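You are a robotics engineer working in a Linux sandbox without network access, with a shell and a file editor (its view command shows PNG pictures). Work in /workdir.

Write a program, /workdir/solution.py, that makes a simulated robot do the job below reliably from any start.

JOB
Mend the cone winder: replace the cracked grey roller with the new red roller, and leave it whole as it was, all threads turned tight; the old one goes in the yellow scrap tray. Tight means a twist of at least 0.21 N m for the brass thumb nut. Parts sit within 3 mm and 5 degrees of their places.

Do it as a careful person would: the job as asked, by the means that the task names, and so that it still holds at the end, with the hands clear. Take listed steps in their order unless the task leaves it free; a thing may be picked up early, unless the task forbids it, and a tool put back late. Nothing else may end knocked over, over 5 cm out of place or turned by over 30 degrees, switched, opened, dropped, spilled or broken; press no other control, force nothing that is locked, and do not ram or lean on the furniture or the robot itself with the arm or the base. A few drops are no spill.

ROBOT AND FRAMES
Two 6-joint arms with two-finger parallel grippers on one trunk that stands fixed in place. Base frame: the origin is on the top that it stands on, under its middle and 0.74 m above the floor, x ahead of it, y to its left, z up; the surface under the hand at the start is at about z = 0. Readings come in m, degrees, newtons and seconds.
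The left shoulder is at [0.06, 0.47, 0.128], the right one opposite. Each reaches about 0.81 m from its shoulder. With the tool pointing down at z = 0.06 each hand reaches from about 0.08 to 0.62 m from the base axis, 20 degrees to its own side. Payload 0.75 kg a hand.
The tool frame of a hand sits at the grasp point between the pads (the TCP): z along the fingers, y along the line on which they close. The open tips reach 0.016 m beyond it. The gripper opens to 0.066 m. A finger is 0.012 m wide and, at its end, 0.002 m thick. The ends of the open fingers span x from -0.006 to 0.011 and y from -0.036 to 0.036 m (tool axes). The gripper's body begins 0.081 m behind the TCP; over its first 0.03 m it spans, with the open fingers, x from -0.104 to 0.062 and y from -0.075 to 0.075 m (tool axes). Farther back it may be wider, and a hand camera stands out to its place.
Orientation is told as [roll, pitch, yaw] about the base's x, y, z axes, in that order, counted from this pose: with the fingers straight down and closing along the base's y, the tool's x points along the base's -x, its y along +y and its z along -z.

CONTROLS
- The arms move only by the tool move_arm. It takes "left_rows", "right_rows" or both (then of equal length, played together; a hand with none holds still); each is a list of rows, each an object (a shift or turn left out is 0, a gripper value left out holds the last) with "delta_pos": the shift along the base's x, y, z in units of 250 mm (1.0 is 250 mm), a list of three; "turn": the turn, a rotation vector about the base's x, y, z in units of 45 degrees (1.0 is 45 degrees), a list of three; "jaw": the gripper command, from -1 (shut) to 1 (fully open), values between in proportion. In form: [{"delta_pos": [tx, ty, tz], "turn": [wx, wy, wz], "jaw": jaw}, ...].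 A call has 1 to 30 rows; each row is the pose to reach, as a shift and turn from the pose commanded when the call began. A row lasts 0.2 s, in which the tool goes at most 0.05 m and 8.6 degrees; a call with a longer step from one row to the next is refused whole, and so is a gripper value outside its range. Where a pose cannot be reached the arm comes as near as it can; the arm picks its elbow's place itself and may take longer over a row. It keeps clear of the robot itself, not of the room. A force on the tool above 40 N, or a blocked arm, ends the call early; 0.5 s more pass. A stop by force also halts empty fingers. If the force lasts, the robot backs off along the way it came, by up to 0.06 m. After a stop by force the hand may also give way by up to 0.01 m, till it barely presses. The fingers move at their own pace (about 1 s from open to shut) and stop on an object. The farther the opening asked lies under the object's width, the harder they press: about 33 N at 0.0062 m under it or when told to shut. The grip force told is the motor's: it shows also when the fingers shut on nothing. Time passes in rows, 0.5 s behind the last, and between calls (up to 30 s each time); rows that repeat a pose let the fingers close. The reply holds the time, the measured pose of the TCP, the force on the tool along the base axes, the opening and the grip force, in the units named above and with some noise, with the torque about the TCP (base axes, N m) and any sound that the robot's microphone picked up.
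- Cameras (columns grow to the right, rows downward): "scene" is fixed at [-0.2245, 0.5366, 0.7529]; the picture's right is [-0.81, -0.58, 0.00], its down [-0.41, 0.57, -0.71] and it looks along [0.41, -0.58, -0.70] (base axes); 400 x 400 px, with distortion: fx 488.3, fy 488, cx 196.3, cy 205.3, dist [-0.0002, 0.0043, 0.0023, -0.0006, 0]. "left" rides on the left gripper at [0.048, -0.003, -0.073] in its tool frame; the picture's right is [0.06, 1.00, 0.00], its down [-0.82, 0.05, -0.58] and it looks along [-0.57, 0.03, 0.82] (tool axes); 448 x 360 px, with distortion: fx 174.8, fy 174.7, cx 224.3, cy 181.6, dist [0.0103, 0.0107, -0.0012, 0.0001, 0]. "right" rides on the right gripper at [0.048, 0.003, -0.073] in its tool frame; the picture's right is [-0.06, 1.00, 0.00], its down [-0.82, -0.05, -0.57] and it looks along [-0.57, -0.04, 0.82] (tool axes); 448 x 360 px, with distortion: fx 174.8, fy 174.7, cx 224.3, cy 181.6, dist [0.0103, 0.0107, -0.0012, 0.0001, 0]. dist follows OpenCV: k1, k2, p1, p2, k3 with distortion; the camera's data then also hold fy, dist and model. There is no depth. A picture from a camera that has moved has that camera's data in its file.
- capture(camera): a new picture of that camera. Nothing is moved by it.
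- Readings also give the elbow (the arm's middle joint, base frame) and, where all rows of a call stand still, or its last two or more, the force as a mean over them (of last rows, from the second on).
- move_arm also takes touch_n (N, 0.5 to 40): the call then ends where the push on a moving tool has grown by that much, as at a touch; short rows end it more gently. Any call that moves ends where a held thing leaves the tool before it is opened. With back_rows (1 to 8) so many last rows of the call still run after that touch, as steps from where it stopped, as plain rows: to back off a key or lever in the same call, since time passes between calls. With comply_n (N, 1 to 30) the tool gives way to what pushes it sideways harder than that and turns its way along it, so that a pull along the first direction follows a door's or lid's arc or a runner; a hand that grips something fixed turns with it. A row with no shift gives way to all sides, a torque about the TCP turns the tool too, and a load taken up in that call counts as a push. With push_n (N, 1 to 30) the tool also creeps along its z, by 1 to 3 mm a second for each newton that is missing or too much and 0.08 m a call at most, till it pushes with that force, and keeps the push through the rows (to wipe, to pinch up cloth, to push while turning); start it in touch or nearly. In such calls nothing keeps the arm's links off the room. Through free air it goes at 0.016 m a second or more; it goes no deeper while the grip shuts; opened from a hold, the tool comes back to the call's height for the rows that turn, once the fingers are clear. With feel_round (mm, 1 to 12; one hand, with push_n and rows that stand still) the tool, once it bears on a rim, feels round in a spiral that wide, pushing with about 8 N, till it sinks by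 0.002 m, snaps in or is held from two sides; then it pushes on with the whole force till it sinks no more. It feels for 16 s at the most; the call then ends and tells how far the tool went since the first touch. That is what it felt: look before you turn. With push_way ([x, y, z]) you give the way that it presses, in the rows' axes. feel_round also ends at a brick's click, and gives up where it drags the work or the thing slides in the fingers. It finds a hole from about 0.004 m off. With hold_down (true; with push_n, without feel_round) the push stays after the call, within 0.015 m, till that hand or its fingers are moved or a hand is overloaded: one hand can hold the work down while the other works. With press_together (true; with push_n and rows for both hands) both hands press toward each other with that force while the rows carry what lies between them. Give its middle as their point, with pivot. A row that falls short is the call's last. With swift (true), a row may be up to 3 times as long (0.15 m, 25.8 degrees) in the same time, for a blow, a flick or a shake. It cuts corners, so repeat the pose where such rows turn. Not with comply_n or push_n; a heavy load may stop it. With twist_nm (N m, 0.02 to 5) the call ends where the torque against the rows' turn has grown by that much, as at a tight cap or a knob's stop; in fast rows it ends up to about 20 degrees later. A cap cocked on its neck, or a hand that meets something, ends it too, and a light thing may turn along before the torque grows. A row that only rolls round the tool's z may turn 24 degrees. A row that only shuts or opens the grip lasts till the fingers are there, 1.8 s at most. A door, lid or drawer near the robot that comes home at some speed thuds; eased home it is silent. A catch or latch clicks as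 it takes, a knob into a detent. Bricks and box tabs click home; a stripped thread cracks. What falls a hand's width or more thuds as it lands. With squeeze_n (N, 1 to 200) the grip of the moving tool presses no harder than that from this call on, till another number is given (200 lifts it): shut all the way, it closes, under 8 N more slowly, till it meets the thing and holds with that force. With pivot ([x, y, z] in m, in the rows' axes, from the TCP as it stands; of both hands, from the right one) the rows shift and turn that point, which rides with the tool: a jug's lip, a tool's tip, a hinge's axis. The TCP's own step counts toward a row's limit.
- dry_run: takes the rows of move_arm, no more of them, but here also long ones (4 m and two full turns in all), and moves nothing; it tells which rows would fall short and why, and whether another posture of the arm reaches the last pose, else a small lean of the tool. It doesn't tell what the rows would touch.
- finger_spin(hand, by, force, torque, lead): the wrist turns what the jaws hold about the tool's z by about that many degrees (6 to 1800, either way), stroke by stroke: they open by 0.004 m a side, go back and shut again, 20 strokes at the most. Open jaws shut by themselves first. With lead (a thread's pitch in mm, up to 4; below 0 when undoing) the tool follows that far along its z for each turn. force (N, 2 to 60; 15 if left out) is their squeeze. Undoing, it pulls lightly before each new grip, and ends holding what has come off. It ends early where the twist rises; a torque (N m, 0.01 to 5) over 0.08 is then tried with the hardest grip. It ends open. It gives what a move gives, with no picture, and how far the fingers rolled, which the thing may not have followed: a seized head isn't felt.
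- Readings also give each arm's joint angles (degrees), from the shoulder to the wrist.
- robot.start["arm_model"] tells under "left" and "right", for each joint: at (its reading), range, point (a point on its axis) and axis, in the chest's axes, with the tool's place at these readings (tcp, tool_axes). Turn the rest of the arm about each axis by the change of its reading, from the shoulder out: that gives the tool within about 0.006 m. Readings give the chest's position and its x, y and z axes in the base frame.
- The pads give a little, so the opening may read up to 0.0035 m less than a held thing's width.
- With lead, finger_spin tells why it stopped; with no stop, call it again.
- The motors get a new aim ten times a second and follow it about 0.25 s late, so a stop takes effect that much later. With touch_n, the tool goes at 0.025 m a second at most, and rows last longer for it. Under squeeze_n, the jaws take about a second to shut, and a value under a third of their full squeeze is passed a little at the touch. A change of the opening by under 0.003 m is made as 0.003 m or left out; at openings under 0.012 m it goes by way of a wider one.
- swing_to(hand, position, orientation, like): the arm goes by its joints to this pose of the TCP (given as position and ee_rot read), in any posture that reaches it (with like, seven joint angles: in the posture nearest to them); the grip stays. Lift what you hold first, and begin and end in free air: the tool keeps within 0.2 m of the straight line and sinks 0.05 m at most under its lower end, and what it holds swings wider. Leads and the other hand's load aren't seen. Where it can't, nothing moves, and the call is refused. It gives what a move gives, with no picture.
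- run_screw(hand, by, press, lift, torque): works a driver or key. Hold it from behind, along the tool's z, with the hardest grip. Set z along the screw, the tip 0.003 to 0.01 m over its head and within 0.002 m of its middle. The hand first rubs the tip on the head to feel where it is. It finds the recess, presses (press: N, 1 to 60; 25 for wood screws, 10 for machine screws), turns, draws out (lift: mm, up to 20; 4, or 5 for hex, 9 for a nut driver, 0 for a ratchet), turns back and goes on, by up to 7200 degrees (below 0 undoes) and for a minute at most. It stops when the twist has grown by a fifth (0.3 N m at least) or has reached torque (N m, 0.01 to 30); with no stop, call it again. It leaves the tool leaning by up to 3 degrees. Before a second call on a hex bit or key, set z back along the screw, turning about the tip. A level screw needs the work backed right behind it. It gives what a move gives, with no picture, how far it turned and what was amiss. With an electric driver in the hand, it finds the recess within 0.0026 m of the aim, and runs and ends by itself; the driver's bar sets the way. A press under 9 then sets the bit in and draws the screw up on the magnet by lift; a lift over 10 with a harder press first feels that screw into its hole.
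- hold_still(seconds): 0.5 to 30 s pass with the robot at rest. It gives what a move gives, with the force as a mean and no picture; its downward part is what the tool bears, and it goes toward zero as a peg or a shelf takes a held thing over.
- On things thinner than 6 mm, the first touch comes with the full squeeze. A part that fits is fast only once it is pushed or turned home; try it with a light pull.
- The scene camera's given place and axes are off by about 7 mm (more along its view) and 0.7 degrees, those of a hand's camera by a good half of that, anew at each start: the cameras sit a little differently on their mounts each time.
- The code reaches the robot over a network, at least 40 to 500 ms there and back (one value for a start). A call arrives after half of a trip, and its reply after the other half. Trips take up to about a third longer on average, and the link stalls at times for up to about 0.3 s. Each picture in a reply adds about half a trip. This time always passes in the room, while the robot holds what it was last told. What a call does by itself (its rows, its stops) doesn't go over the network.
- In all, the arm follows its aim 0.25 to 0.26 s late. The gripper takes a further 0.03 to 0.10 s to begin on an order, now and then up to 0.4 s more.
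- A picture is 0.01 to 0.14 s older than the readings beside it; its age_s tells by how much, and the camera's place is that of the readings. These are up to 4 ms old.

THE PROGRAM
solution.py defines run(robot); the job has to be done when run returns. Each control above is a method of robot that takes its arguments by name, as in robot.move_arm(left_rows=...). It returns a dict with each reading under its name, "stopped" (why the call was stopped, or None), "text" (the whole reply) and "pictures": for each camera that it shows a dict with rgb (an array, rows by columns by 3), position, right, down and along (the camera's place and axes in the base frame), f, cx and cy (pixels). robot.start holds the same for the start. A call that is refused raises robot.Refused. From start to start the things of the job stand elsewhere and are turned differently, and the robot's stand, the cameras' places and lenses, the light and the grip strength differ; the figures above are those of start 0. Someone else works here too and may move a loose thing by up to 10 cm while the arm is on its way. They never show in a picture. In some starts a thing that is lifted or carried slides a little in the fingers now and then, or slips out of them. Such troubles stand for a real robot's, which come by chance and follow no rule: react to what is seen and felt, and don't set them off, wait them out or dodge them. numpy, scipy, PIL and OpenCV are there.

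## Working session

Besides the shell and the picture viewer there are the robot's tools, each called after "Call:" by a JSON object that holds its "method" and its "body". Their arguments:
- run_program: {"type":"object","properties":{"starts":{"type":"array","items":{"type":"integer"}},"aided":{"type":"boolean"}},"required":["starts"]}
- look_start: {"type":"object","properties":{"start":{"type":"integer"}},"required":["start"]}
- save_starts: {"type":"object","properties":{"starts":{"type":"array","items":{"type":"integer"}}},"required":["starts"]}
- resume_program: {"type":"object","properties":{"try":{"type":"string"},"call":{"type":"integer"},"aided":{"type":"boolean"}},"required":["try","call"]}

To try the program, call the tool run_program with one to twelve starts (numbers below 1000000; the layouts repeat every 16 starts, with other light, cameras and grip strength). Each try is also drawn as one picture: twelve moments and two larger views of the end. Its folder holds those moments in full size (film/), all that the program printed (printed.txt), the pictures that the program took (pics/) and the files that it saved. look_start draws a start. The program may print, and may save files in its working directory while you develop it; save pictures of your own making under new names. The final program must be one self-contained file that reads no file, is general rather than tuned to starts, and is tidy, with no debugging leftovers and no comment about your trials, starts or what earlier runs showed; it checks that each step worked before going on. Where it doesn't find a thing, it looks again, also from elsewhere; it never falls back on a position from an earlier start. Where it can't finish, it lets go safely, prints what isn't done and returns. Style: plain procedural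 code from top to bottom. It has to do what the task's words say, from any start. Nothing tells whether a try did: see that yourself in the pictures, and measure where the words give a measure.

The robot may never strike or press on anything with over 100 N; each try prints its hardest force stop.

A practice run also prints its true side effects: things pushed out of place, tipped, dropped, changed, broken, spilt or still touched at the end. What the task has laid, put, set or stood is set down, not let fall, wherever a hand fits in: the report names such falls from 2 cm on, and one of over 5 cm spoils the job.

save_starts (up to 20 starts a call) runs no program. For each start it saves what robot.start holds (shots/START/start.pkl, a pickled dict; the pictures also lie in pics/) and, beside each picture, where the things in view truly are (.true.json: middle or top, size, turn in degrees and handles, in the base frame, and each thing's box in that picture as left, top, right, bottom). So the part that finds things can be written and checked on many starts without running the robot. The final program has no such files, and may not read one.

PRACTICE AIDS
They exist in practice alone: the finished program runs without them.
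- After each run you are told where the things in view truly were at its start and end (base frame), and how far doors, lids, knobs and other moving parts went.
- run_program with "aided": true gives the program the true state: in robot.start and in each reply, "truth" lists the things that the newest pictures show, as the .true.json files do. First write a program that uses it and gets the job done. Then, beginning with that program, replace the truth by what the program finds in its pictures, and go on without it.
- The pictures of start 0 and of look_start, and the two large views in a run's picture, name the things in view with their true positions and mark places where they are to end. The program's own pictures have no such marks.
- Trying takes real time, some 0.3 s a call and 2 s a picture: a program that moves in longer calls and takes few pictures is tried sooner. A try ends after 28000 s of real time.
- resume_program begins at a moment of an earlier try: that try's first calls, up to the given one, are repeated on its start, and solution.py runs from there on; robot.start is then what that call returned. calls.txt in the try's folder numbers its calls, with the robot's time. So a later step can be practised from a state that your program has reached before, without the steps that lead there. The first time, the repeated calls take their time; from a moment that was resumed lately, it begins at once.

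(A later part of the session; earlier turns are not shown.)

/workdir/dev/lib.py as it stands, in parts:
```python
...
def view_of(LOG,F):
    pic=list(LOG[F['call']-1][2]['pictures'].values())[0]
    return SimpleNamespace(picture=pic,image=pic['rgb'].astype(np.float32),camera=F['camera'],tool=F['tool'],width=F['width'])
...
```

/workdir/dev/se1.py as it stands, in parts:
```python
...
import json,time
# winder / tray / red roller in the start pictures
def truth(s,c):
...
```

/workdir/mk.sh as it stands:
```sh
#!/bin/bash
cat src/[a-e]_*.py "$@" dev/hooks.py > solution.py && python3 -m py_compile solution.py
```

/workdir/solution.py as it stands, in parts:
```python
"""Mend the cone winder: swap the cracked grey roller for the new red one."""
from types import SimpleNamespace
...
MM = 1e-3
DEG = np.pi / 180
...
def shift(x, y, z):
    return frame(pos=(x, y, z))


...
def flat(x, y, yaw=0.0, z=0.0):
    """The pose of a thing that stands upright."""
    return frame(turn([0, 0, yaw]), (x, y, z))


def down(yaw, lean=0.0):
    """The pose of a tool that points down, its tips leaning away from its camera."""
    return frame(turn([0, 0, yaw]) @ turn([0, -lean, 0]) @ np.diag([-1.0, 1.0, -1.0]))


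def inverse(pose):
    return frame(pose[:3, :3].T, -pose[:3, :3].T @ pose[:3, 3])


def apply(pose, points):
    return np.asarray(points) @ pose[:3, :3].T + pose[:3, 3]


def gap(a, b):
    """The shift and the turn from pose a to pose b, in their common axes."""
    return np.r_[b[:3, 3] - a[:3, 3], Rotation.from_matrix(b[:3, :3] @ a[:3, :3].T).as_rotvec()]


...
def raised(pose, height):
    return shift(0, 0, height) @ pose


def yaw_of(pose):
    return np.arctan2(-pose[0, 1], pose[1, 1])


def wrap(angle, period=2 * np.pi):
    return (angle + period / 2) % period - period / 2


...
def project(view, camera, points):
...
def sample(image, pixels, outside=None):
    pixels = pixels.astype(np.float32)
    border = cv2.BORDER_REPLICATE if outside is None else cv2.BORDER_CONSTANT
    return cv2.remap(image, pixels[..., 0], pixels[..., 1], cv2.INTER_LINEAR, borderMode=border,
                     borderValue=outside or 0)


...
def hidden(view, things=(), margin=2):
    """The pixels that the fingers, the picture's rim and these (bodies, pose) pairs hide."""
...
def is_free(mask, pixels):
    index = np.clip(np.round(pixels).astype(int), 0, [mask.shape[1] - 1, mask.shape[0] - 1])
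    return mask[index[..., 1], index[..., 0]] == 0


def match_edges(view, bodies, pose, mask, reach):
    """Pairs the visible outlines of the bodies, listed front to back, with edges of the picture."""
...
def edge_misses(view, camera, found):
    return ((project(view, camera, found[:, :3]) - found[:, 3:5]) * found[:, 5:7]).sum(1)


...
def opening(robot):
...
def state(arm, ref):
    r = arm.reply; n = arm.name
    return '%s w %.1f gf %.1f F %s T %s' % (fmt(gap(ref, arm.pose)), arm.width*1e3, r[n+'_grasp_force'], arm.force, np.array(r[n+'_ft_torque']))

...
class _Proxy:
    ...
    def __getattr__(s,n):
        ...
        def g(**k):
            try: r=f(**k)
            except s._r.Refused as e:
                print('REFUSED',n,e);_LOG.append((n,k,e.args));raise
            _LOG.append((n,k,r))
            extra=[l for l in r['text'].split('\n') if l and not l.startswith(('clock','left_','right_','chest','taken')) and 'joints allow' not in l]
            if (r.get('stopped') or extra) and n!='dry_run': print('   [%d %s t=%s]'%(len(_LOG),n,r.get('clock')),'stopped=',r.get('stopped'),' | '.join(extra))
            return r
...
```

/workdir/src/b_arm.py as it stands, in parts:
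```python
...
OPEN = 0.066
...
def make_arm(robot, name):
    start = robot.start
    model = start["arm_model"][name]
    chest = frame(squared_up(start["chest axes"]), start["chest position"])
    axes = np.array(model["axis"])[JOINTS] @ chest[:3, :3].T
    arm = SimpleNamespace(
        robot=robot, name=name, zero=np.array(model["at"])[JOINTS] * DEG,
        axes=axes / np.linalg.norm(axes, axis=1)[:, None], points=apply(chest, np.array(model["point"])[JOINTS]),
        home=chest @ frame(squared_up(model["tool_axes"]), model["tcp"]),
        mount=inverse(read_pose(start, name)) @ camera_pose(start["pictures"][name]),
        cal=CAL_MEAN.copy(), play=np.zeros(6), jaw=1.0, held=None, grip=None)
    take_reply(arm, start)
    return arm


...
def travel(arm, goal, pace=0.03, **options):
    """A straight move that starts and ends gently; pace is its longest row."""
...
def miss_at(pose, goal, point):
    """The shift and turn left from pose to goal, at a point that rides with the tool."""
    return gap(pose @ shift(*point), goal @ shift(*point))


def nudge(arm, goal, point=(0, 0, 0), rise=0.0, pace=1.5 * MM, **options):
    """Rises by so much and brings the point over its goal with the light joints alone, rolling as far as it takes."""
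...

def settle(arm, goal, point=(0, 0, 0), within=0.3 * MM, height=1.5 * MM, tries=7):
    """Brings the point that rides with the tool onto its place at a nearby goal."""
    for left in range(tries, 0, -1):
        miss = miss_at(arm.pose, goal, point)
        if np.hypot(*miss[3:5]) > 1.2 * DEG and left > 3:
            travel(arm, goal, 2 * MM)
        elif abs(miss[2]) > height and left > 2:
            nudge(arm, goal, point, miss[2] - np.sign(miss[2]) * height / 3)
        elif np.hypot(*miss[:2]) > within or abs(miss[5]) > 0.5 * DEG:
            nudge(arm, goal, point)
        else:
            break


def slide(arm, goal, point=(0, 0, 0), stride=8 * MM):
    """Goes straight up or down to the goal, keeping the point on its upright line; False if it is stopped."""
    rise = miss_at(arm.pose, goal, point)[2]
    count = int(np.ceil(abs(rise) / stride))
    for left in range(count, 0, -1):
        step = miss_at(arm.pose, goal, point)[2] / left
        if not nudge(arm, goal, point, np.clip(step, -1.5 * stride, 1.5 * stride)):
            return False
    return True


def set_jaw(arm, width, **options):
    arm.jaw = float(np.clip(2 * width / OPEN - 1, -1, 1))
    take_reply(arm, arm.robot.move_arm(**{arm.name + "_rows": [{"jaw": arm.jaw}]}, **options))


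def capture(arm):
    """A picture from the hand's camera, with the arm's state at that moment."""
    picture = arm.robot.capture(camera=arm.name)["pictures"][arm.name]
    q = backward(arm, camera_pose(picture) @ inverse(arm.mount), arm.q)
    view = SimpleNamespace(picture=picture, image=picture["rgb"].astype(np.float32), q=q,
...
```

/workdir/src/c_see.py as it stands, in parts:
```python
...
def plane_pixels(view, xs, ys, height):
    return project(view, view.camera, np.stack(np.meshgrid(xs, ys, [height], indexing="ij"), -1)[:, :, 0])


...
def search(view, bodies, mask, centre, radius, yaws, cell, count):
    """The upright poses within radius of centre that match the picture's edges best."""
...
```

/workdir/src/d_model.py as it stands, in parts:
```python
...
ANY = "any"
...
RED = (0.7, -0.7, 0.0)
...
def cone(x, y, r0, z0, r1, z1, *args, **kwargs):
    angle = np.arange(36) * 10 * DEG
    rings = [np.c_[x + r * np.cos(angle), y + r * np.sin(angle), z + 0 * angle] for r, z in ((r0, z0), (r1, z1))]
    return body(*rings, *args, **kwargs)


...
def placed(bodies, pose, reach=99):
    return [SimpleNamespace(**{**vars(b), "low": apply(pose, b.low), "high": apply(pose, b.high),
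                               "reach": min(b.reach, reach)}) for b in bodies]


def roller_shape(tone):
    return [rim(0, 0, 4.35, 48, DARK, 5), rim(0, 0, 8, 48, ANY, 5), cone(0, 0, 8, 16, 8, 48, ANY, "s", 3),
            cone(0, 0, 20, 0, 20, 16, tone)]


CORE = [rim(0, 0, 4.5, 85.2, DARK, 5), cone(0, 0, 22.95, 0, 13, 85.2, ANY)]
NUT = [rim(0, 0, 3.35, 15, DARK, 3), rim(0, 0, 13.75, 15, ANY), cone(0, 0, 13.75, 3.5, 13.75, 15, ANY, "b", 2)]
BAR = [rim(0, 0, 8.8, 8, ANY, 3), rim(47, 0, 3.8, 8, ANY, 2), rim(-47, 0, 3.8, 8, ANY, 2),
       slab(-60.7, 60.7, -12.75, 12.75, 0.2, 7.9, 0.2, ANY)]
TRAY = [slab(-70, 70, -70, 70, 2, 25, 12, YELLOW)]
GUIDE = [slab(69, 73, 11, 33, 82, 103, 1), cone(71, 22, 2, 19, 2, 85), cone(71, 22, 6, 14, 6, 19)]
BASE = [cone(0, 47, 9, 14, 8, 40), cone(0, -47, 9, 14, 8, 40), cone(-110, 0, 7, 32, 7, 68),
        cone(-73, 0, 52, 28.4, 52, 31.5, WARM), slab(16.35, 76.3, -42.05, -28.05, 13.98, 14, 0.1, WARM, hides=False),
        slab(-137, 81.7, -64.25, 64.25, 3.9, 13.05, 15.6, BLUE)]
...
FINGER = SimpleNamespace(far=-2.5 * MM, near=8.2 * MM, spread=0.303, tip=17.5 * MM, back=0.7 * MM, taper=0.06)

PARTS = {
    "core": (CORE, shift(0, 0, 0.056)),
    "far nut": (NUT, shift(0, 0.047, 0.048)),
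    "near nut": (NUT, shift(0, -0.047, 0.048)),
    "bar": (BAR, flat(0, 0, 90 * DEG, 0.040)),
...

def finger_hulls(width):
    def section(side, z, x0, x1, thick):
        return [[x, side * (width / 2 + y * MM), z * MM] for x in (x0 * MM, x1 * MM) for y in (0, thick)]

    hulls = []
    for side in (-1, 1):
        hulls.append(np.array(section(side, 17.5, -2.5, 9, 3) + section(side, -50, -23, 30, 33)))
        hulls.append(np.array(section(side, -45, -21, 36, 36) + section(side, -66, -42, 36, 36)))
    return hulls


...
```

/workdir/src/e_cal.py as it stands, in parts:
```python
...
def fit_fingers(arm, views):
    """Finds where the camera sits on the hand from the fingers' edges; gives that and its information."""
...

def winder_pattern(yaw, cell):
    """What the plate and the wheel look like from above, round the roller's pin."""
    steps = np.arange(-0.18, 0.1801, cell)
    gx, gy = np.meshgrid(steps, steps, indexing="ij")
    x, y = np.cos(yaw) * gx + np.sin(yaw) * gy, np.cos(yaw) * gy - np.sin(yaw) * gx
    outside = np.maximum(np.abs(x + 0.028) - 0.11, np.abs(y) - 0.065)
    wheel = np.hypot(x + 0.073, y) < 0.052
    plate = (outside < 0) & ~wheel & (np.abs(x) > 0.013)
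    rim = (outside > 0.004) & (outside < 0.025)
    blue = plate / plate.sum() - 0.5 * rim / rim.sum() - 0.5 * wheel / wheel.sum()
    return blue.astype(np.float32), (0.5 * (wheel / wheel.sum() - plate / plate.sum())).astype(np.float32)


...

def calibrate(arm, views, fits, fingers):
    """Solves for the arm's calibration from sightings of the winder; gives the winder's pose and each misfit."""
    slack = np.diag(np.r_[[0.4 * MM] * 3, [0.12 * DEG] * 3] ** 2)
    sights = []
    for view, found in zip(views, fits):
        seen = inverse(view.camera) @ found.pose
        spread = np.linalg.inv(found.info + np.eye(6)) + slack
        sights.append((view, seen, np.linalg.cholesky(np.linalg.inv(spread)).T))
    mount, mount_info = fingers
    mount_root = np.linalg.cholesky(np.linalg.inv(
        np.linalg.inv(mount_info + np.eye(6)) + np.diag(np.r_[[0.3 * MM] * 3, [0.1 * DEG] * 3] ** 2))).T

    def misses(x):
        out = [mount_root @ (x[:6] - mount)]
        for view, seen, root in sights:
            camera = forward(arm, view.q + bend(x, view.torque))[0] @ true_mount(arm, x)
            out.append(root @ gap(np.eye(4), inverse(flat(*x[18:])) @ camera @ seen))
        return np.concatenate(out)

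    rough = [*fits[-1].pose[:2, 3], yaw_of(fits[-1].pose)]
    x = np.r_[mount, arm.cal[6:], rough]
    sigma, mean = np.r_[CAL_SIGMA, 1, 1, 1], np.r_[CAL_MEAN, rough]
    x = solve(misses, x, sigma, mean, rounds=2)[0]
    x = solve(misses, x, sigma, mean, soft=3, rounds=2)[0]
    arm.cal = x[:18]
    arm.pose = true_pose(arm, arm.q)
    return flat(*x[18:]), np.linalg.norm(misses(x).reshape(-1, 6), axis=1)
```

```bash
cd /workdir && python3 - <<'E'
s=open('src/d_model.py').read()
i=s.index("PARTS = {");j=s.index("def finger_hulls")
s=s[:i]+'''
def part(shape, seat, hold, width, tips):
    return SimpleNamespace(shape=shape, seat=seat, hold=hold * MM, width=width * MM, tips=np.array(tips) * MM)


# Each part: its shape, its foot's place on the winder (turned as the hand comes), the height at which the pads take
# it, the opening read there, and the heights of the tips that it has to pass on its way down.
PARTS = {
    "core": part(CORE, flat(0, 0, 180 * DEG, 0.056), 54, 34.7, [98, 66]),
    "far nut": part(NUT, flat(0, 0.047, 90 * DEG, 0.048), 13, 26.4, [58]),
    "near nut": part(NUT, flat(0, -0.047, 90 * DEG, 0.048), 13, 26.4, [58]),
    "bar": part(BAR, flat(0, 0, 90 * DEG, 0.040), 10.5, 25.2, [66, 58]),
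    "grey roller": part(roller_shape(ANY), flat(0, 0, 180 * DEG, 0.018), 38, 15.0, [98]),
    "red roller": part(roller_shape(RED), flat(0, 0, 180 * DEG, 0.018), 38, 15.0, [98]),
}
PAD = (0, 0, 0.008)  # the middle of the pads' grip, in the tool's frame


def grip_on(name, lean=0.0):
    """The pose in the tool's frame in which a part is taken; a nut has to lie on the wrist's axis."""
    aside = 0 if "nut" in name else 2.5 * MM
    return inverse(shift(0, 0, PARTS[name].hold) @ down(0, lean) @ shift(-aside, 0, -PAD[2]))


def winder_bodies(fitted, before=None):
    """The winder with these parts on it, from front to back; with before, only what may hide that part."""
    roller = any("roller" in name for name in fitted)
    posts = [cone(0, y, 3, 48 if "bar" in fitted else 40, 3, 58) for y in (47, -47)]
    pin = [cone(0, 0, 4, 66, 4, 98), cone(0, 0, 8, 48, 8, 66)] if roller else [cone(0, 0, 4, 18, 4, 98)]
    bodies = list(GUIDE)
    for name, each in PARTS.items():
        bodies += {"far nut": pin, "bar": posts}.get(name, [])
        if name == before:
            return bodies
        if name in fitted:
            bodies += placed(each.shape, each.seat, 3)
    return bodies + BASE


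'''+s[j:]
open('src/d_model.py','w').write(s)

s=open('src/b_arm.py').read()
i=s.index("def settle(");j=s.index("def set_jaw")
s=s[:i]+'''def settle(arm, goal, point=(0, 0, 0), within=0.3 * MM, height=1.5 * MM, tries=7):
    """Brings the point that rides with the tool onto its place at a nearby goal; False if something is in the way."""
    for left in range(tries, 0, -1):
        miss = miss_at(arm.pose, goal, point)
        if (np.hypot(*miss[3:5]) > 1.2 * DEG or np.hypot(*miss[:2]) > 5 * MM) and left > 3:
            travel(arm, goal, 2 * MM)
        elif abs(miss[2]) > height and left > 2:
            nudge(arm, goal, point, miss[2] - np.sign(miss[2]) * height / 3)
        elif np.hypot(*miss[:2]) > within or abs(miss[5]) > 0.5 * DEG:
            nudge(arm, goal, point)
        else:
            break
        if arm.reply["stopped"] or np.linalg.norm(miss_at(arm.pose, goal, point)[:3]) > 6 * MM:
            return False
    return True


def slide(arm, goal, point=(0, 0, 0), stride=8 * MM, lag=4 * MM):
    """Goes straight up or down to the goal, keeping the point on its upright line; False if it is held back."""
    rise = miss_at(arm.pose, goal, point)[2]
    count = int(np.ceil(abs(rise) / stride))
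    behind = 0.0
    for left in range(count, 0, -1):
        before = miss_at(arm.pose, goal, point)[2]
        if not nudge(arm, goal, point, before / left):
            return False
        went = before - miss_at(arm.pose, goal, point)[2]
        behind = max(0.0, behind + np.sign(rise) * (before / left - went) - 0.1 * stride)
        if behind > lag:
            return False
    return True


'''+s[j:]
s=s.replace("jaw=1.0, held=None, grip=None)","jaw=1.0, held=None, grip=None, winder=None)")
open('src/b_arm.py','w').write(s)

s=open('src/e_cal.py').read()
i=s.index("def winder_pattern");j=s.index("def calibrate")
s=s[:i]+s[j:]
s=s.replace("np.r_[[0.3 * MM] * 3, [0.1 * DEG] * 3]","np.r_[[0.5 * MM] * 3, [0.2 * DEG] * 3]")
open('src/e_cal.py','w').write(s)
E
cat > src/f_job.py <<'E'
# ---------------------------------------------------------------- getting about

class Trouble(Exception):
    """A step did not work."""


def must(worked, why):
    if not worked:
        raise Trouble(why)


HAND_YAW = {"left": -90 * DEG, "right": 90 * DEG}  # keeps the gripper's long side off the far edge of the table
LOOKOUTS = {"right": [(0.18, -0.15), (0.19, -0.3), (0.33, -0.5), (0.18, -0.02)],
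            "left": [(0.18, 0.24), (0.18, 0.08), (0.25, 0.33)]}
GATE = (0.19, -0.31)   # the way between the winder and the right arm's side of the table
SIDE = -0.42           # where that side begins


def polar(arm, point):
    """A point's distance and bearing from the arm's shoulder."""
    dx, dy = point[:2] - arm.points[0, :2]
    return np.hypot(dx, dy), np.arctan2(dy, dx)


def lowest(arm, pose):
    """The height of the fingertips, or of the foot of what they hold."""
    return (pose @ arm.grip)[2, 3] if arm.held else apply(pose, [0, 0, FINGER.tip])[2]


def move(arm, goal, pace=0.03):
    must(travel(arm, goal, pace), "the %s arm was stopped: %s" % (arm.name, arm.reply["stopped"]))
    check_hold(arm)


def check_hold(arm):
    must(not arm.held or abs(arm.width - PARTS[arm.held].width) < 4 * MM, "the %s slipped" % arm.held)


def clear_height(job):
    return 0.155 if "core" in job.fitted else 0.115


def rise(job, arm):
    missing = clear_height(job) - lowest(arm, arm.pose)
    if missing > 5 * MM:
        move(arm, raised(arm.pose, missing), 0.015)


def go_over(job, arm, goal):
    """Goes to the goal, or above it where it lies low, at a height that clears the winder."""
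    rise(job, arm)
    goal = raised(goal, max(0, clear_height(job) - lowest(arm, goal)))
    if arm.name == "right" and (arm.pose[1, 3] < SIDE) != (goal[1, 3] < SIDE):
        move(arm, shift(*GATE, max(goal[2, 3], arm.pose[2, 3])) @ down(HAND_YAW["right"]))
    move(arm, goal)


def look_down(job, arm, x, y, height=0.22):
    go_over(job, arm, shift(x, y, height) @ down(HAND_YAW[arm.name], -10 * DEG))
    return capture(arm)


def retire(job, arm):
    x, y = (0.25, 0.35) if arm.name == "left" else (0.24, -0.39)
    go_over(job, arm, shift(x, y, 0.24) @ down(HAND_YAW[arm.name] / 2))


# ---------------------------------------------------------------- finding things

ALL_ROUND = np.arange(-180, 180, 5) * DEG
UNKNOWN = np.r_[[20 * MM] * 2, 15 * MM, [4 * DEG] * 2, 6 * DEG]    # how far a thing may lie from a guess
LOOSE = np.r_[[8 * MM] * 2, 4 * MM, [1 * DEG] * 2, 6 * DEG]
KNOWN = np.r_[[3 * MM] * 2, 1.5 * MM, [0.3 * DEG] * 2, 1 * DEG]
IN_HAND = np.r_[4 * MM, 0.5 * MM, 1.5 * MM, 0.5 * DEG, 1.5 * DEG, 0.5 * DEG]


def level(pose, height=0.0):
    return flat(*pose[:2, 3], yaw_of(pose), height)


def blind(arm, view, margin=2):
    return hidden(view, [(PARTS[arm.held].shape, view.tool @ arm.grip)] if arm.held else [], margin)


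def is_good(found, count):
    return found.share > 0.6 and found.count >= count


def find(view, bodies, mask, centre, radius, yaws, sigma, count):
    """The fits of a thing anywhere near centre that match the picture well, the best first."""
    cell = 4 * MM if np.abs(bodies[-1].low).max() > 0.065 else 2 * MM
    fits = [fit(view, bodies, pose, sigma, mask, (10, 7, 5, 3, 2, 2) if cell > 3 * MM else (5, 3, 2, 2))
            for pose in search(view, bodies, mask, centre, radius, yaws, cell, 5)]
    return sorted([f for f in fits if is_good(f, count)], key=lambda f: -f.share * f.count)


def find_winder(job, arm, sigma):
    for x, y in LOOKOUTS[arm.name][::3] * 2 if arm.name == "right" else [(0.18, 0.08), (0.2, 0.15)] * 2:
        view = look_down(job, arm, x, y, 0.25)
        fits = find(view, winder_bodies(job.fitted), blind(arm, view, 6), (x, y, 0), 0.3, ALL_ROUND, sigma, 80)
        if fits:
            arm.winder = level(fits[0].pose)
            return
    raise Trouble("the winder is not to be seen")


def look(job, arm):
    """Measures the winder, and how the part in the hand sits, in one picture."""
    view = capture(arm)
    if arm.held:
        see_grip(arm, view)
    bodies, mask = winder_bodies(job.fitted), blind(arm, view)
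    found = fit(view, bodies, level(arm.winder), KNOWN, mask, (5, 3, 2, 2))
    if not is_good(found, 60):
        found = fit(view, bodies, level(arm.winder), LOOSE, mask, (14, 10, 7, 5, 3, 2, 2))
    if not is_good(found, 60):
        job.winder_lost = True
        raise Trouble("the winder is not where it was")
    arm.winder = found.pose
    return view


def see_grip(arm, view):
    shape, mask, guess = PARTS[arm.held].shape, hidden(view, margin=1), view.tool @ arm.grip
    found = fit(view, shape, guess, IN_HAND, mask, (5, 3, 2, 2))
    if not is_good(found, 35):
        found = fit(view, shape, guess, 3 * IN_HAND, mask, (16, 12, 8, 5, 3, 2, 2))
    must(is_good(found, 35), "the %s is not to be seen in the hand" % arm.held)
    arm.grip = inverse(view.tool) @ found.pose


def seat_offset(job, arm, view, name):
    """How far a part is seen from its place on the winder; None if it isn't seen there."""
    each = PARTS[name]
    mask = hidden(view, [(winder_bodies(job.fitted, name), arm.winder)])
    found = fit(view, each.shape, arm.winder @ each.seat, LOOSE, mask, (5, 3, 2, 2))
    return gap(arm.winder @ each.seat, found.pose) if is_good(found, 20) else None


def see_loose(arm, view, shape, near, radius):
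    """The pose of the thing of this shape that stands nearest to a place, or None."""
    yaws = ALL_ROUND[:36] if shape is BAR else ALL_ROUND[:18] if shape is TRAY else [0.0]
    fits = find(view, shape, blind(arm, view, 3), near, radius, yaws, LOOSE, 50 if shape is TRAY else 25)
    fits = [f for f in fits if f.share > fits[0].share - 0.2]
    return min((f.pose for f in fits), key=lambda pose: np.linalg.norm(pose[:3, 3] - near), default=None)


def locate(job, arm, name):
    """Looks for a loose thing where it was last, then from all over this arm's side."""
    shape = TRAY if name == "tray" else PARTS[name].shape
    last = job.places.get(name)
    for x, y in ([] if last is None else [last[:2, 3]]) + LOOKOUTS[arm.name] * 2:
        view = look_down(job, arm, x, y, 0.14 if last is not None and name != "tray" else 0.22)
        pose = see_loose(arm, view, shape, (x, y, 0.0), 0.22)
        if pose is not None:
            job.places[name] = pose
            return pose
        last = None
    raise Trouble("the %s is not to be seen" % name)


# Looks that calibrate an arm: outward from the pin, sideways, height, roll, lean and opening.
SURVEY = [(-0.06, 0, 0.19, 0, -12, 0.066), (-0.1, 0, 0.13, 0, 0, 0.05), (-0.09, -0.03, 0.175, 35, 0, 0.04),
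          (-0.02, 0, 0.18, -45, 0, 0.066), (0.02, 0, 0.185, -85, 0, 0.05), (0, 0, 0.185, -110, -15, 0.066),
          (-0.05, 0, 0.22, -30, 10, 0.033), (-0.02, 0, 0.18, 0, 25, 0.066)]


def survey(job, arm):
    """Calibrates the arm on the winder, seen from several sides; False if the looks don't agree."""
    views, fits, fingers = [], [], None
    side = 1 if arm.name == "right" else -1
    for out, across, height, roll, lean, width in SURVEY:
        distance, bearing = polar(arm, arm.winder[:3, 3])
        reach = 0.52 + 0.2 * np.sin(min(lean, 20) * DEG) - 0.7 * (height - 0.13)
        goal = flat(*arm.points[0, :2], bearing) @ shift(min(distance + out, reach), side * across, height)
        arm.jaw = 2 * width / OPEN - 1
        if height > arm.pose[2, 3] + 0.03:
            move(arm, raised(arm.pose, 0.03))
        move(arm, goal @ down(side * roll * DEG, lean * DEG))
        view = capture(arm)
        found = fit(view, winder_bodies(job.fitted), arm.winder, UNKNOWN / min(1 + len(views), 4),
                    hidden(view, margin=3), (14, 9, 5, 3, 2, 2))
        if not is_good(found, 60):
            continue
        views.append(view)
        fits.append(found)
        if len(views) in (1, 4, 7):
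            fingers = fit_fingers(arm, views)
        arm.winder, misfits = calibrate(arm, views, fits, fingers)
    return len(views) >= 6 and misfits[1:].max() < 8


def get_bearings(job, arm):
    for _ in range(3):
        find_winder(job, arm, UNKNOWN)
        if survey(job, arm):
            return
    raise Trouble("the %s arm's looks at the winder don't agree" % arm.name)


def choose_places(job, arm):
    """Picks bare patches of table on the right arm's side for the parts that come off."""
    cell = 4 * MM
    xs, ys = np.arange(0.1, 0.6, cell), np.arange(-0.8, -0.3, cell)
    gx, gy = np.meshgrid(xs, ys, indexing="ij")
    distance = np.hypot(gx - arm.points[0, 0], gy - arm.points[0, 1])
    wanted = (distance > 0.21) & (distance < 0.44) & (gx > 0.22) & (gy < SIDE - 0.04)
    bare = np.zeros(gx.shape, np.uint8)
    for x, y in [(0.32, -0.45), (0.36, -0.58)]:
        view = look_down(job, arm, x, y)
        pixels = plane_pixels(view, xs, ys, 0.0)
        light = np.log(cv2.GaussianBlur(sample(view.image, pixels), (0, 0), 0.8) + 10)
        hue, seen = light - light.mean(2, keepdims=True), is_free(hidden(view, margin=4), pixels)
        usual = np.median(hue[seen & wanted], axis=0)
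        bare |= seen & (np.linalg.norm(hue - usual, axis=2) < 0.5 * np.linalg.norm(usual) + 0.02)
    job.bare = bare.copy()
    for name, needs, takes in [("far nut", 0.05, 0.02), ("near nut", 0.05, 0.02), ("bar", 0.08, 0.05),
                               ("core", 0.08, 0.06)]:
        room = cv2.distanceTransform(bare, cv2.DIST_L2, 5) * cell
        cost = np.hypot(gx - 0.26, gy - SIDE) + 20 * np.maximum(needs - room, 0) + 9 * ~wanted
        i, j = np.unravel_index(cost.argmin(), cost.shape)
        must(room[i, j] > 0.6 * needs, "there is no room on the table for the %s" % name)
        job.spots[name] = flat(xs[i], ys[j], HAND_YAW["right"])
        bare[np.hypot(gx - xs[i], gy - ys[j]) < takes] = 0


# ---------------------------------------------------------------- taking and setting down

def open_for(arm, name):
    arm.jaw = 2 * (PARTS[name].width + (0.02 if name == "core" else 0.016)) / OPEN - 1


def shut_on(arm, name, grip, squeeze=25):
    set_jaw(arm, 0, squeeze_n=squeeze)
    must(abs(arm.width - PARTS[name].width) < 3 * MM, "the fingers missed the %s" % name)
    arm.held, arm.grip = name, grip


def let_go(arm, margin=0.016):
    set_jaw(arm, PARTS[arm.held].width + margin)
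    arm.held = None


def foot(arm):
    return arm.grip[:3, 3]


def take_from_table(job, arm, name):
    grip, shape = grip_on(name), PARTS[name].shape
    pose = locate(job, arm, name)
    open_for(arm, name)
    for above in (0.06, 0.03):
        turned = wrap(yaw_of(pose) - HAND_YAW[arm.name], np.pi) if shape is BAR else 0
        goal = flat(*pose[:2, 3], HAND_YAW[arm.name] + turned, pose[2, 3]) @ inverse(grip)
        if above > 0.05:
            go_over(job, arm, goal)
        move(arm, raised(goal, above))
        view = capture(arm)
        found = fit(view, shape, level(pose, pose[2, 3]), LOOSE, hidden(view), (8, 5, 3, 2, 2))
        must(is_good(found, 35), "the %s is not where it was" % name)
        pose = job.places[name] = found.pose
    turned = wrap(yaw_of(pose) - HAND_YAW[arm.name], np.pi) if shape is BAR else 0
    pose = flat(*apply(pose, [0, 0, PARTS[name].hold])[:2], HAND_YAW[arm.name] + turned, pose[2, 3])
    goal = pose @ inverse(grip)
    must(slide(arm, goal, PAD) and settle(arm, goal, PAD, height=1 * MM), "the hand did not get down to the %s" % name)
    shut_on(arm, name, inverse(arm.pose) @ pose)
    arm.grip[1, 3] = 0
    move(arm, raised(arm.pose, 0.02), 0.01)
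    see_grip(arm, capture(arm))


def set_down(job, arm, spot):
    """Stands the held part on a level spot and lets go of it."""
    name = arm.held
    go_over(job, arm, spot @ inverse(arm.grip))
    move(arm, raised(spot, 0.02) @ inverse(arm.grip), 0.02)
    see_grip(arm, capture(arm))
    move(arm, raised(spot, 0.008) @ inverse(arm.grip), 0.005)
    slide(arm, raised(spot, -1.5 * MM) @ inverse(arm.grip), foot(arm), 5 * MM, 2.5 * MM)
    job.places[name] = level(arm.pose @ arm.grip, spot[2, 3])
    let_go(arm)
    move(arm, raised(arm.pose, 0.035), 0.01)
    view = capture(arm)
    found = fit(view, PARTS[name].shape, job.places[name], LOOSE, hidden(view), (8, 5, 3, 2, 2))
    must(is_good(found, 30), "the %s does not stand where it was put" % name)
    job.places[name] = found.pose


def on_winder(arm, name, grip, lift=0.0, yaw=0.0, aside=(0, 0)):
    """The tool's pose that has a part, held so, this far over its place on the winder."""
    return arm.winder @ PARTS[name].seat @ flat(*aside, yaw, lift) @ inverse(grip)


def lift_of(arm):
    """How far the held part's foot is over its place on the winder."""
    return (inverse(arm.winder @ PARTS[arm.held].seat) @ arm.pose @ arm.grip)[2, 3]


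def come_down_to(job, arm, name, grip, lift=0.0, yaw=0.0):
    """Brings the open fingers round a part that sits on the winder."""
    arm.jaw = 1.0
    go_over(job, arm, on_winder(arm, name, grip, lift, yaw))
    look(job, arm)
    open_for(arm, name)
    move(arm, on_winder(arm, name, grip, lift + 0.03, yaw))
    look(job, arm)
    must(slide(arm, on_winder(arm, name, grip, lift, yaw), PAD), "the hand did not get down to the %s" % name)


def draw_off(job, arm):
    """Lifts the held part straight up until it is clear of the winder."""
    name = arm.held
    yaw = yaw_of(inverse(arm.winder @ PARTS[name].seat) @ arm.pose @ arm.grip)
    clear = (0.058 if "nut" in name else 0.098) + 8 * MM - PARTS[name].seat[2, 3]
    went = slide(arm, on_winder(arm, name, arm.grip, clear, yaw), foot(arm), lag=6 * MM)
    check_hold(arm)
    must(went, "the %s sticks" % name)
    job.fitted.discard(name)
    look(job, arm)


def take_off(job, arm, name):
    lean, yaw = 0.0, 0.0
    if arm.name == "left":
        distance, bearing = polar(arm, arm.winder[:3, 3])
        lean = np.interp(distance, [0.48, 0.66], [0, 38 * DEG])
        yaw = bearing - yaw_of(arm.winder @ PARTS[name].seat)
    grip = grip_on(name, lean)
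    come_down_to(job, arm, name, grip, yaw=yaw)
    goal = on_winder(arm, name, grip, yaw=yaw)
    must(settle(arm, goal, PAD, 0.5 * MM), "the hand did not get round the %s" % name)
    shut_on(arm, name, inverse(arm.pose) @ goal @ grip)
    look(job, arm)
    draw_off(job, arm)


TRIES = np.array([(0, 0), (0, 0), (1, 0), (-1, 0), (0, 1), (0, -1), (2, 0), (-2, 0), (1, 1), (-1, -1), (1, -1),
                  (-1, 1)]) * 0.8 * MM


def pass_tip(job, arm, tip, depth, yaw):
    """Lowers the held part over a tip until it is that deep, trying round about where it is blocked."""
    name = arm.held
    entry = tip - PARTS[name].seat[2, 3]
    for aside in TRIES:
        slide(arm, on_winder(arm, name, arm.grip, entry + 4 * MM, yaw), foot(arm))
        look(job, arm)
        settle(arm, on_winder(arm, name, arm.grip, entry + 3.5 * MM, yaw, aside), foot(arm), 0.25 * MM)
        slide(arm, on_winder(arm, name, arm.grip, entry - depth - 1.5 * MM, yaw, aside), foot(arm), 3 * MM, 3 * MM)
        look(job, arm)
        if lift_of(arm) < entry - depth / 2:
            return
    raise Trouble("the %s does not go on" % name)


def bring_over(job, arm, yaw=0.0):
    name = arm.held
    go_over(job, arm, on_winder(arm, name, arm.grip, yaw=yaw))
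    look(job, arm)


def put_on(job, arm):
    name = arm.held
    bring_over(job, arm)
    if name == "bar":
        settle(arm, on_winder(arm, name, arm.grip, 0.07), foot(arm), 1 * MM, 5 * MM)
    for tip in PARTS[name].tips:
        if lift_of(arm) > tip - PARTS[name].seat[2, 3] - 3 * MM:
            pass_tip(job, arm, tip, 5 * MM, 0.0) if tip == PARTS[name].tips[0] else None
    slide(arm, on_winder(arm, name, arm.grip, -1.5 * MM), foot(arm), 6 * MM)
    look(job, arm)
    must(lift_of(arm) < 2.5 * MM, "the %s does not go down" % name)
    let_go(arm)
    job.fitted.add(name)
    slide(arm, raised(arm.pose, 0.02), PAD, 0.01)
    check_seat(job, arm, name)


def check_seat(job, arm, name):
    offset = seat_offset(job, arm, look(job, arm), name)
    must(offset is not None and np.linalg.norm(offset[:3]) < 3 * MM, "the %s does not sit in its place" % name)


# ---------------------------------------------------------------- the thumb nuts

SWING = 45 * DEG     # the open fingers clear the roller's pin within this roll to either side
STEP = 0.25 * MM     # what a stroke from side to side lifts a nut
FREE = 6 * MM        # the length of the thread


def grip_nut(arm, name, lift, yaw, squeeze):
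    grip = grip_on(name)
    goal = on_winder(arm, name, grip, lift, yaw)
    must(nudge(arm, goal, PAD) and settle(arm, goal, PAD, 0.8 * MM, 2 * MM, 4), "the hand is held up at the %s" % name)
    shut_on(arm, name, inverse(arm.pose) @ goal @ grip, squeeze)


def roll_nut(arm, lift, yaw, **options):
    return nudge(arm, on_winder(arm, arm.held, grip_on(arm.held), lift, yaw), PAD, **options)


def unscrew(job, arm, name):
    come_down_to(job, arm, name, grip_on(name))
    for stroke in range(27):
        lift = min(stroke * STEP, FREE)
        grip_nut(arm, name, lift, -SWING, 200 if stroke < 2 else 15)
        must(roll_nut(arm, lift, SWING), "the %s does not turn" % name)
        let_go(arm, 0.009)
        if stroke % 5 == 0:
            look(job, arm)
    grip_nut(arm, name, FREE, 0.0, 25)
    look(job, arm)
    draw_off(job, arm)


def screw_on(job, arm):
    name = arm.held
    bring_over(job, arm)
    move(arm, on_winder(arm, name, arm.grip, 0.022), 0.02)
    pass_tip(job, arm, 0.058, 4 * MM, 0.0)
    roll_nut(arm, FREE, -SWING)
    let_go(arm, 0.009)
    job.fitted.add(name)
    for stroke in range(1, 32):
        lift = max(FREE - stroke * STEP, 0)
        grip_nut(arm, name, lift, SWING, 15 if stroke < 18 else 200)
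        free = roll_nut(arm, lift, -SWING, twist_nm=0.3)
        let_go(arm, 0.009)
        if stroke % 3 == 0 or not free:
            seat_offset(job, arm, look(job, arm), name)
        if not free:
            break
    nudge(arm, on_winder(arm, name, grip_on(name)), PAD)
    slide(arm, raised(arm.pose, 0.02), PAD, 0.01)
    check_seat(job, arm, name)


# ---------------------------------------------------------------- the job

def scrap_roller(job):
    arm = job.left
    retire(job, job.right)
    get_bearings(job, arm)
    arm.jaw = 1.0
    tray = locate(job, arm, "tray")
    take_off(job, arm, "grey roller")
    set_down(job, arm, flat(*tray[:2, 3], polar(arm, tray[:3, 3])[1] + 90 * DEG, tray[2, 3] + 4 * MM))
    retire(job, arm)


def run(robot):
    left, right = make_arm(robot, "left"), make_arm(robot, "right")
    job = SimpleNamespace(left=left, right=right, fitted=set(PARTS) - {"red roller"}, places={}, spots={})
    retire(job, left)
    move(right, shift(0.2, -0.2, 0.26) @ down(0))
    get_bearings(job, right)
    right.jaw = 1.0
    choose_places(job, right)
    for name in ("core", "far nut", "near nut", "bar"):
        (unscrew if "nut" in name else take_off)(job, right, name)
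        set_down(job, right, job.spots[name])
    scrap_roller(job)
    for name in ("red roller", "bar", "far nut", "near nut", "core"):
        right.jaw = 1.0
        take_from_table(job, right, name)
        (screw_on if "nut" in name else put_on)(job, right)
    retire(job, right)
E
cat > dev/hooks.py <<'E'


# ======== development hooks (not part of the final program)
import pickle as _pickle, time as _time, traceback as _tb, copy as _copy
_LOG=[];_FITS=[];_STATES=[];_J={};_DEPTH=[0]
class _Proxy:
    def __init__(s,r): s._r=r;s.start=r.start;s.Refused=r.Refused
    def __getattr__(s,n):
        f=getattr(s._r,n)
        def g(**k):
            try: r=f(**k)
            except s._r.Refused as e:
                print('REFUSED',n,e);_LOG.append((n,k,e.args));raise
            _LOG.append((n,k,r))
            extra=[l for l in r['text'].split('\n') if l and not l.startswith(('clock','left_','right_','chest','taken','stops so far')) and 'joints allow' not in l and 'stops so far' not in l]
            if (r.get('stopped') or extra) and n!='dry_run': _say('!! %s t=%s stopped=%s %s'%(n,r.get('clock'),r.get('stopped'),' | '.join(extra)[:300]))
            return r
        return g
np.set_printoptions(precision=2,suppress=True,linewidth=200)
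def _say(s): print('%4d %s%s'%(len(_LOG),' '*_DEPTH[0],s))
def fmt(e): return '[%s | %s]'%(' '.join('%.1f'%v for v in e[:3]*1e3),' '.join('%.1f'%v for v in e[3:]/DEG))
_fit=fit
def fit(view,bodies,guess,sigma,mask,*a,**k):
    f=_fit(view,bodies,guess,sigma,mask,*a,**k)
    n=[i+1 for i,l in enumerate(_LOG) if l[0]=='capture' and any(p is view.picture for p in l[2]['pictures'].values())]
    found,_=match_edges(view,bodies,f.pose,mask,2);cam=inverse(f.pose)@view.camera
    _FITS.append(dict(call=n[0] if n else 0,uv=project(view,cam,found[:,:3]),miss=edge_misses(view,cam,found),share=f.share,count=f.count,pose=f.pose,guess=guess,camera=view.camera,tool=view.tool,width=view.width,nb=len(bodies),fitted=set(_J['job'].fitted) if _J else None,sigma=sigma))
    return f
def _last(): F=_FITS[-1];return 'f%d %.2f/%d'%(len(_FITS)-1,F['share'],F['count'])
def _arm(a):
    r=a.reply;n=a.name
    return 'w %.1f F %s Tz %.2f'%(a.width*1e3,np.round(a.force).astype(int),r[n+'_ft_torque'][2])
def _freeze(job):
    d={k:v for k,v in vars(job).items() if k not in('left','right')}
    for n in('left','right'): d[n]={k:v for k,v in vars(getattr(job,n)).items() if k not in('robot','reply')}
    return _copy.deepcopy(d)
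def _wrap(name,after=None,head=False):
    if name not in globals(): return
    f=globals()[name]
    def g(*a,**k):
        if a and hasattr(a[0],'fitted'): _J['job']=a[0]
        if head:
            _say('%s %s'%(name,[x for x in a if isinstance(x,str)] or ''));_DEPTH[0]+=1
            if _J: _STATES.append((len(_LOG),name,_freeze(_J['job'])))
        try: r=f(*a,**k)
        except Trouble as t:
            if head or after: _say('XX %s: %s'%(name,t))
            raise
        finally:
            if head: _DEPTH[0]-=1
        if after:
            s=after(r,*a,**k)
            if s: _say(s)
        return r
    globals()[name]=g
def _look(r,job,arm,*a,**k):
    s='look %s W %s'%(_last(),fmt(np.r_[arm.winder[:3,3],Rotation.from_matrix(arm.winder[:3,:3]).as_euler('xyz')]))
    if arm.held:
        F=_FITS[-2];s+=' held %.2f/%d grip %s seat %s'%(F['share'],F['count'],fmt(gap(np.eye(4),inverse(grip_on(arm.held))@arm.grip)),fmt(gap(np.eye(4),inverse(arm.winder@PARTS[arm.held].seat)@arm.pose@arm.grip)))
    return s
for _n in 'get_bearings choose_places take_off unscrew set_down take_from_table put_on screw_on scrap_roller pass_tip draw_off locate retire tighten recover'.split(): _wrap(_n,head=True)
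_wrap('look',_look)
_wrap('slide',lambda r,arm,goal,point=(0,0,0),*a,**k:'slide %s %s %s'%(r,fmt(miss_at(arm.pose,goal,point)),_arm(arm)))
_wrap('settle',lambda r,arm,goal,point=(0,0,0),*a,**k:'settle %s %s'%(r,fmt(miss_at(arm.pose,goal,point))) if not r or len(a)<3 else None)
_wrap('survey',lambda r,job,arm:'survey %s %s mount %s zeros %s shares %s'%(r,arm.name,fmt(arm.cal[:6]),arm.cal[6:12]/DEG,[round(F['share'],2) for F in _FITS[-8:]]))
_wrap('seat_offset',lambda r,job,arm,view,name:'seat %s %s %s'%(name,_last(),r is not None and fmt(r)))
_wrap('see_loose',lambda r,*a:'loose %s %s'%(r is not None and (r[:3,3]*1e3).round(1),[(round(F['share'],2),F['count']) for F in _FITS[-5:]]))
_wrap('choose_places',lambda r,job,arm:'spots %s'%{k:v[:2,3] for k,v in job.spots.items()})
_wrap('set_down',lambda r,job,arm,spot:'stands %s %s'%(_last(),fmt(gap(spot,_FITS[-1]['pose']))))
_wrap('take_from_table',lambda r,job,arm,name:'took %s grip %s'%(_last(),fmt(gap(np.eye(4),inverse(grip_on(name))@arm.grip))))
_wrap('roll_nut',lambda r,arm,lift,yaw,**k:'roll %s lift %.1f %s %s'%(r,lift*1e3,fmt(miss_at(arm.pose,on_winder(arm,arm.held,grip_on(arm.held),lift,yaw),PAD)),_arm(arm)))
_run=run
def run(robot):
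    t=_time.process_time()
    try: _run(_Proxy(robot))
    except Exception: _tb.print_exc(file=__import__('sys').stdout)
    finally:
        _pickle.dump((robot.start,_LOG,_FITS,_STATES,_freeze(_J['job']) if _J else None),open('log.pkl','wb'));print('cpu',round(_time.process_time()-t,1),'calls',len(_LOG),'pics',sum(l[0]=='capture' for l in _LOG))
E
printf '#!/bin/bash\ncat src/[a-z]_*.py "$@" dev/hooks.py > solution.py && python3 -m py_compile solution.py\n' > mk.sh; sed -i "s/\[a-e\]_/[a-z]_/" dev/lib.py; ./mk.sh && python3 -m pyflakes solution.py 2>&1 | head
```

```text
python3.13: No module named pyflakes
```

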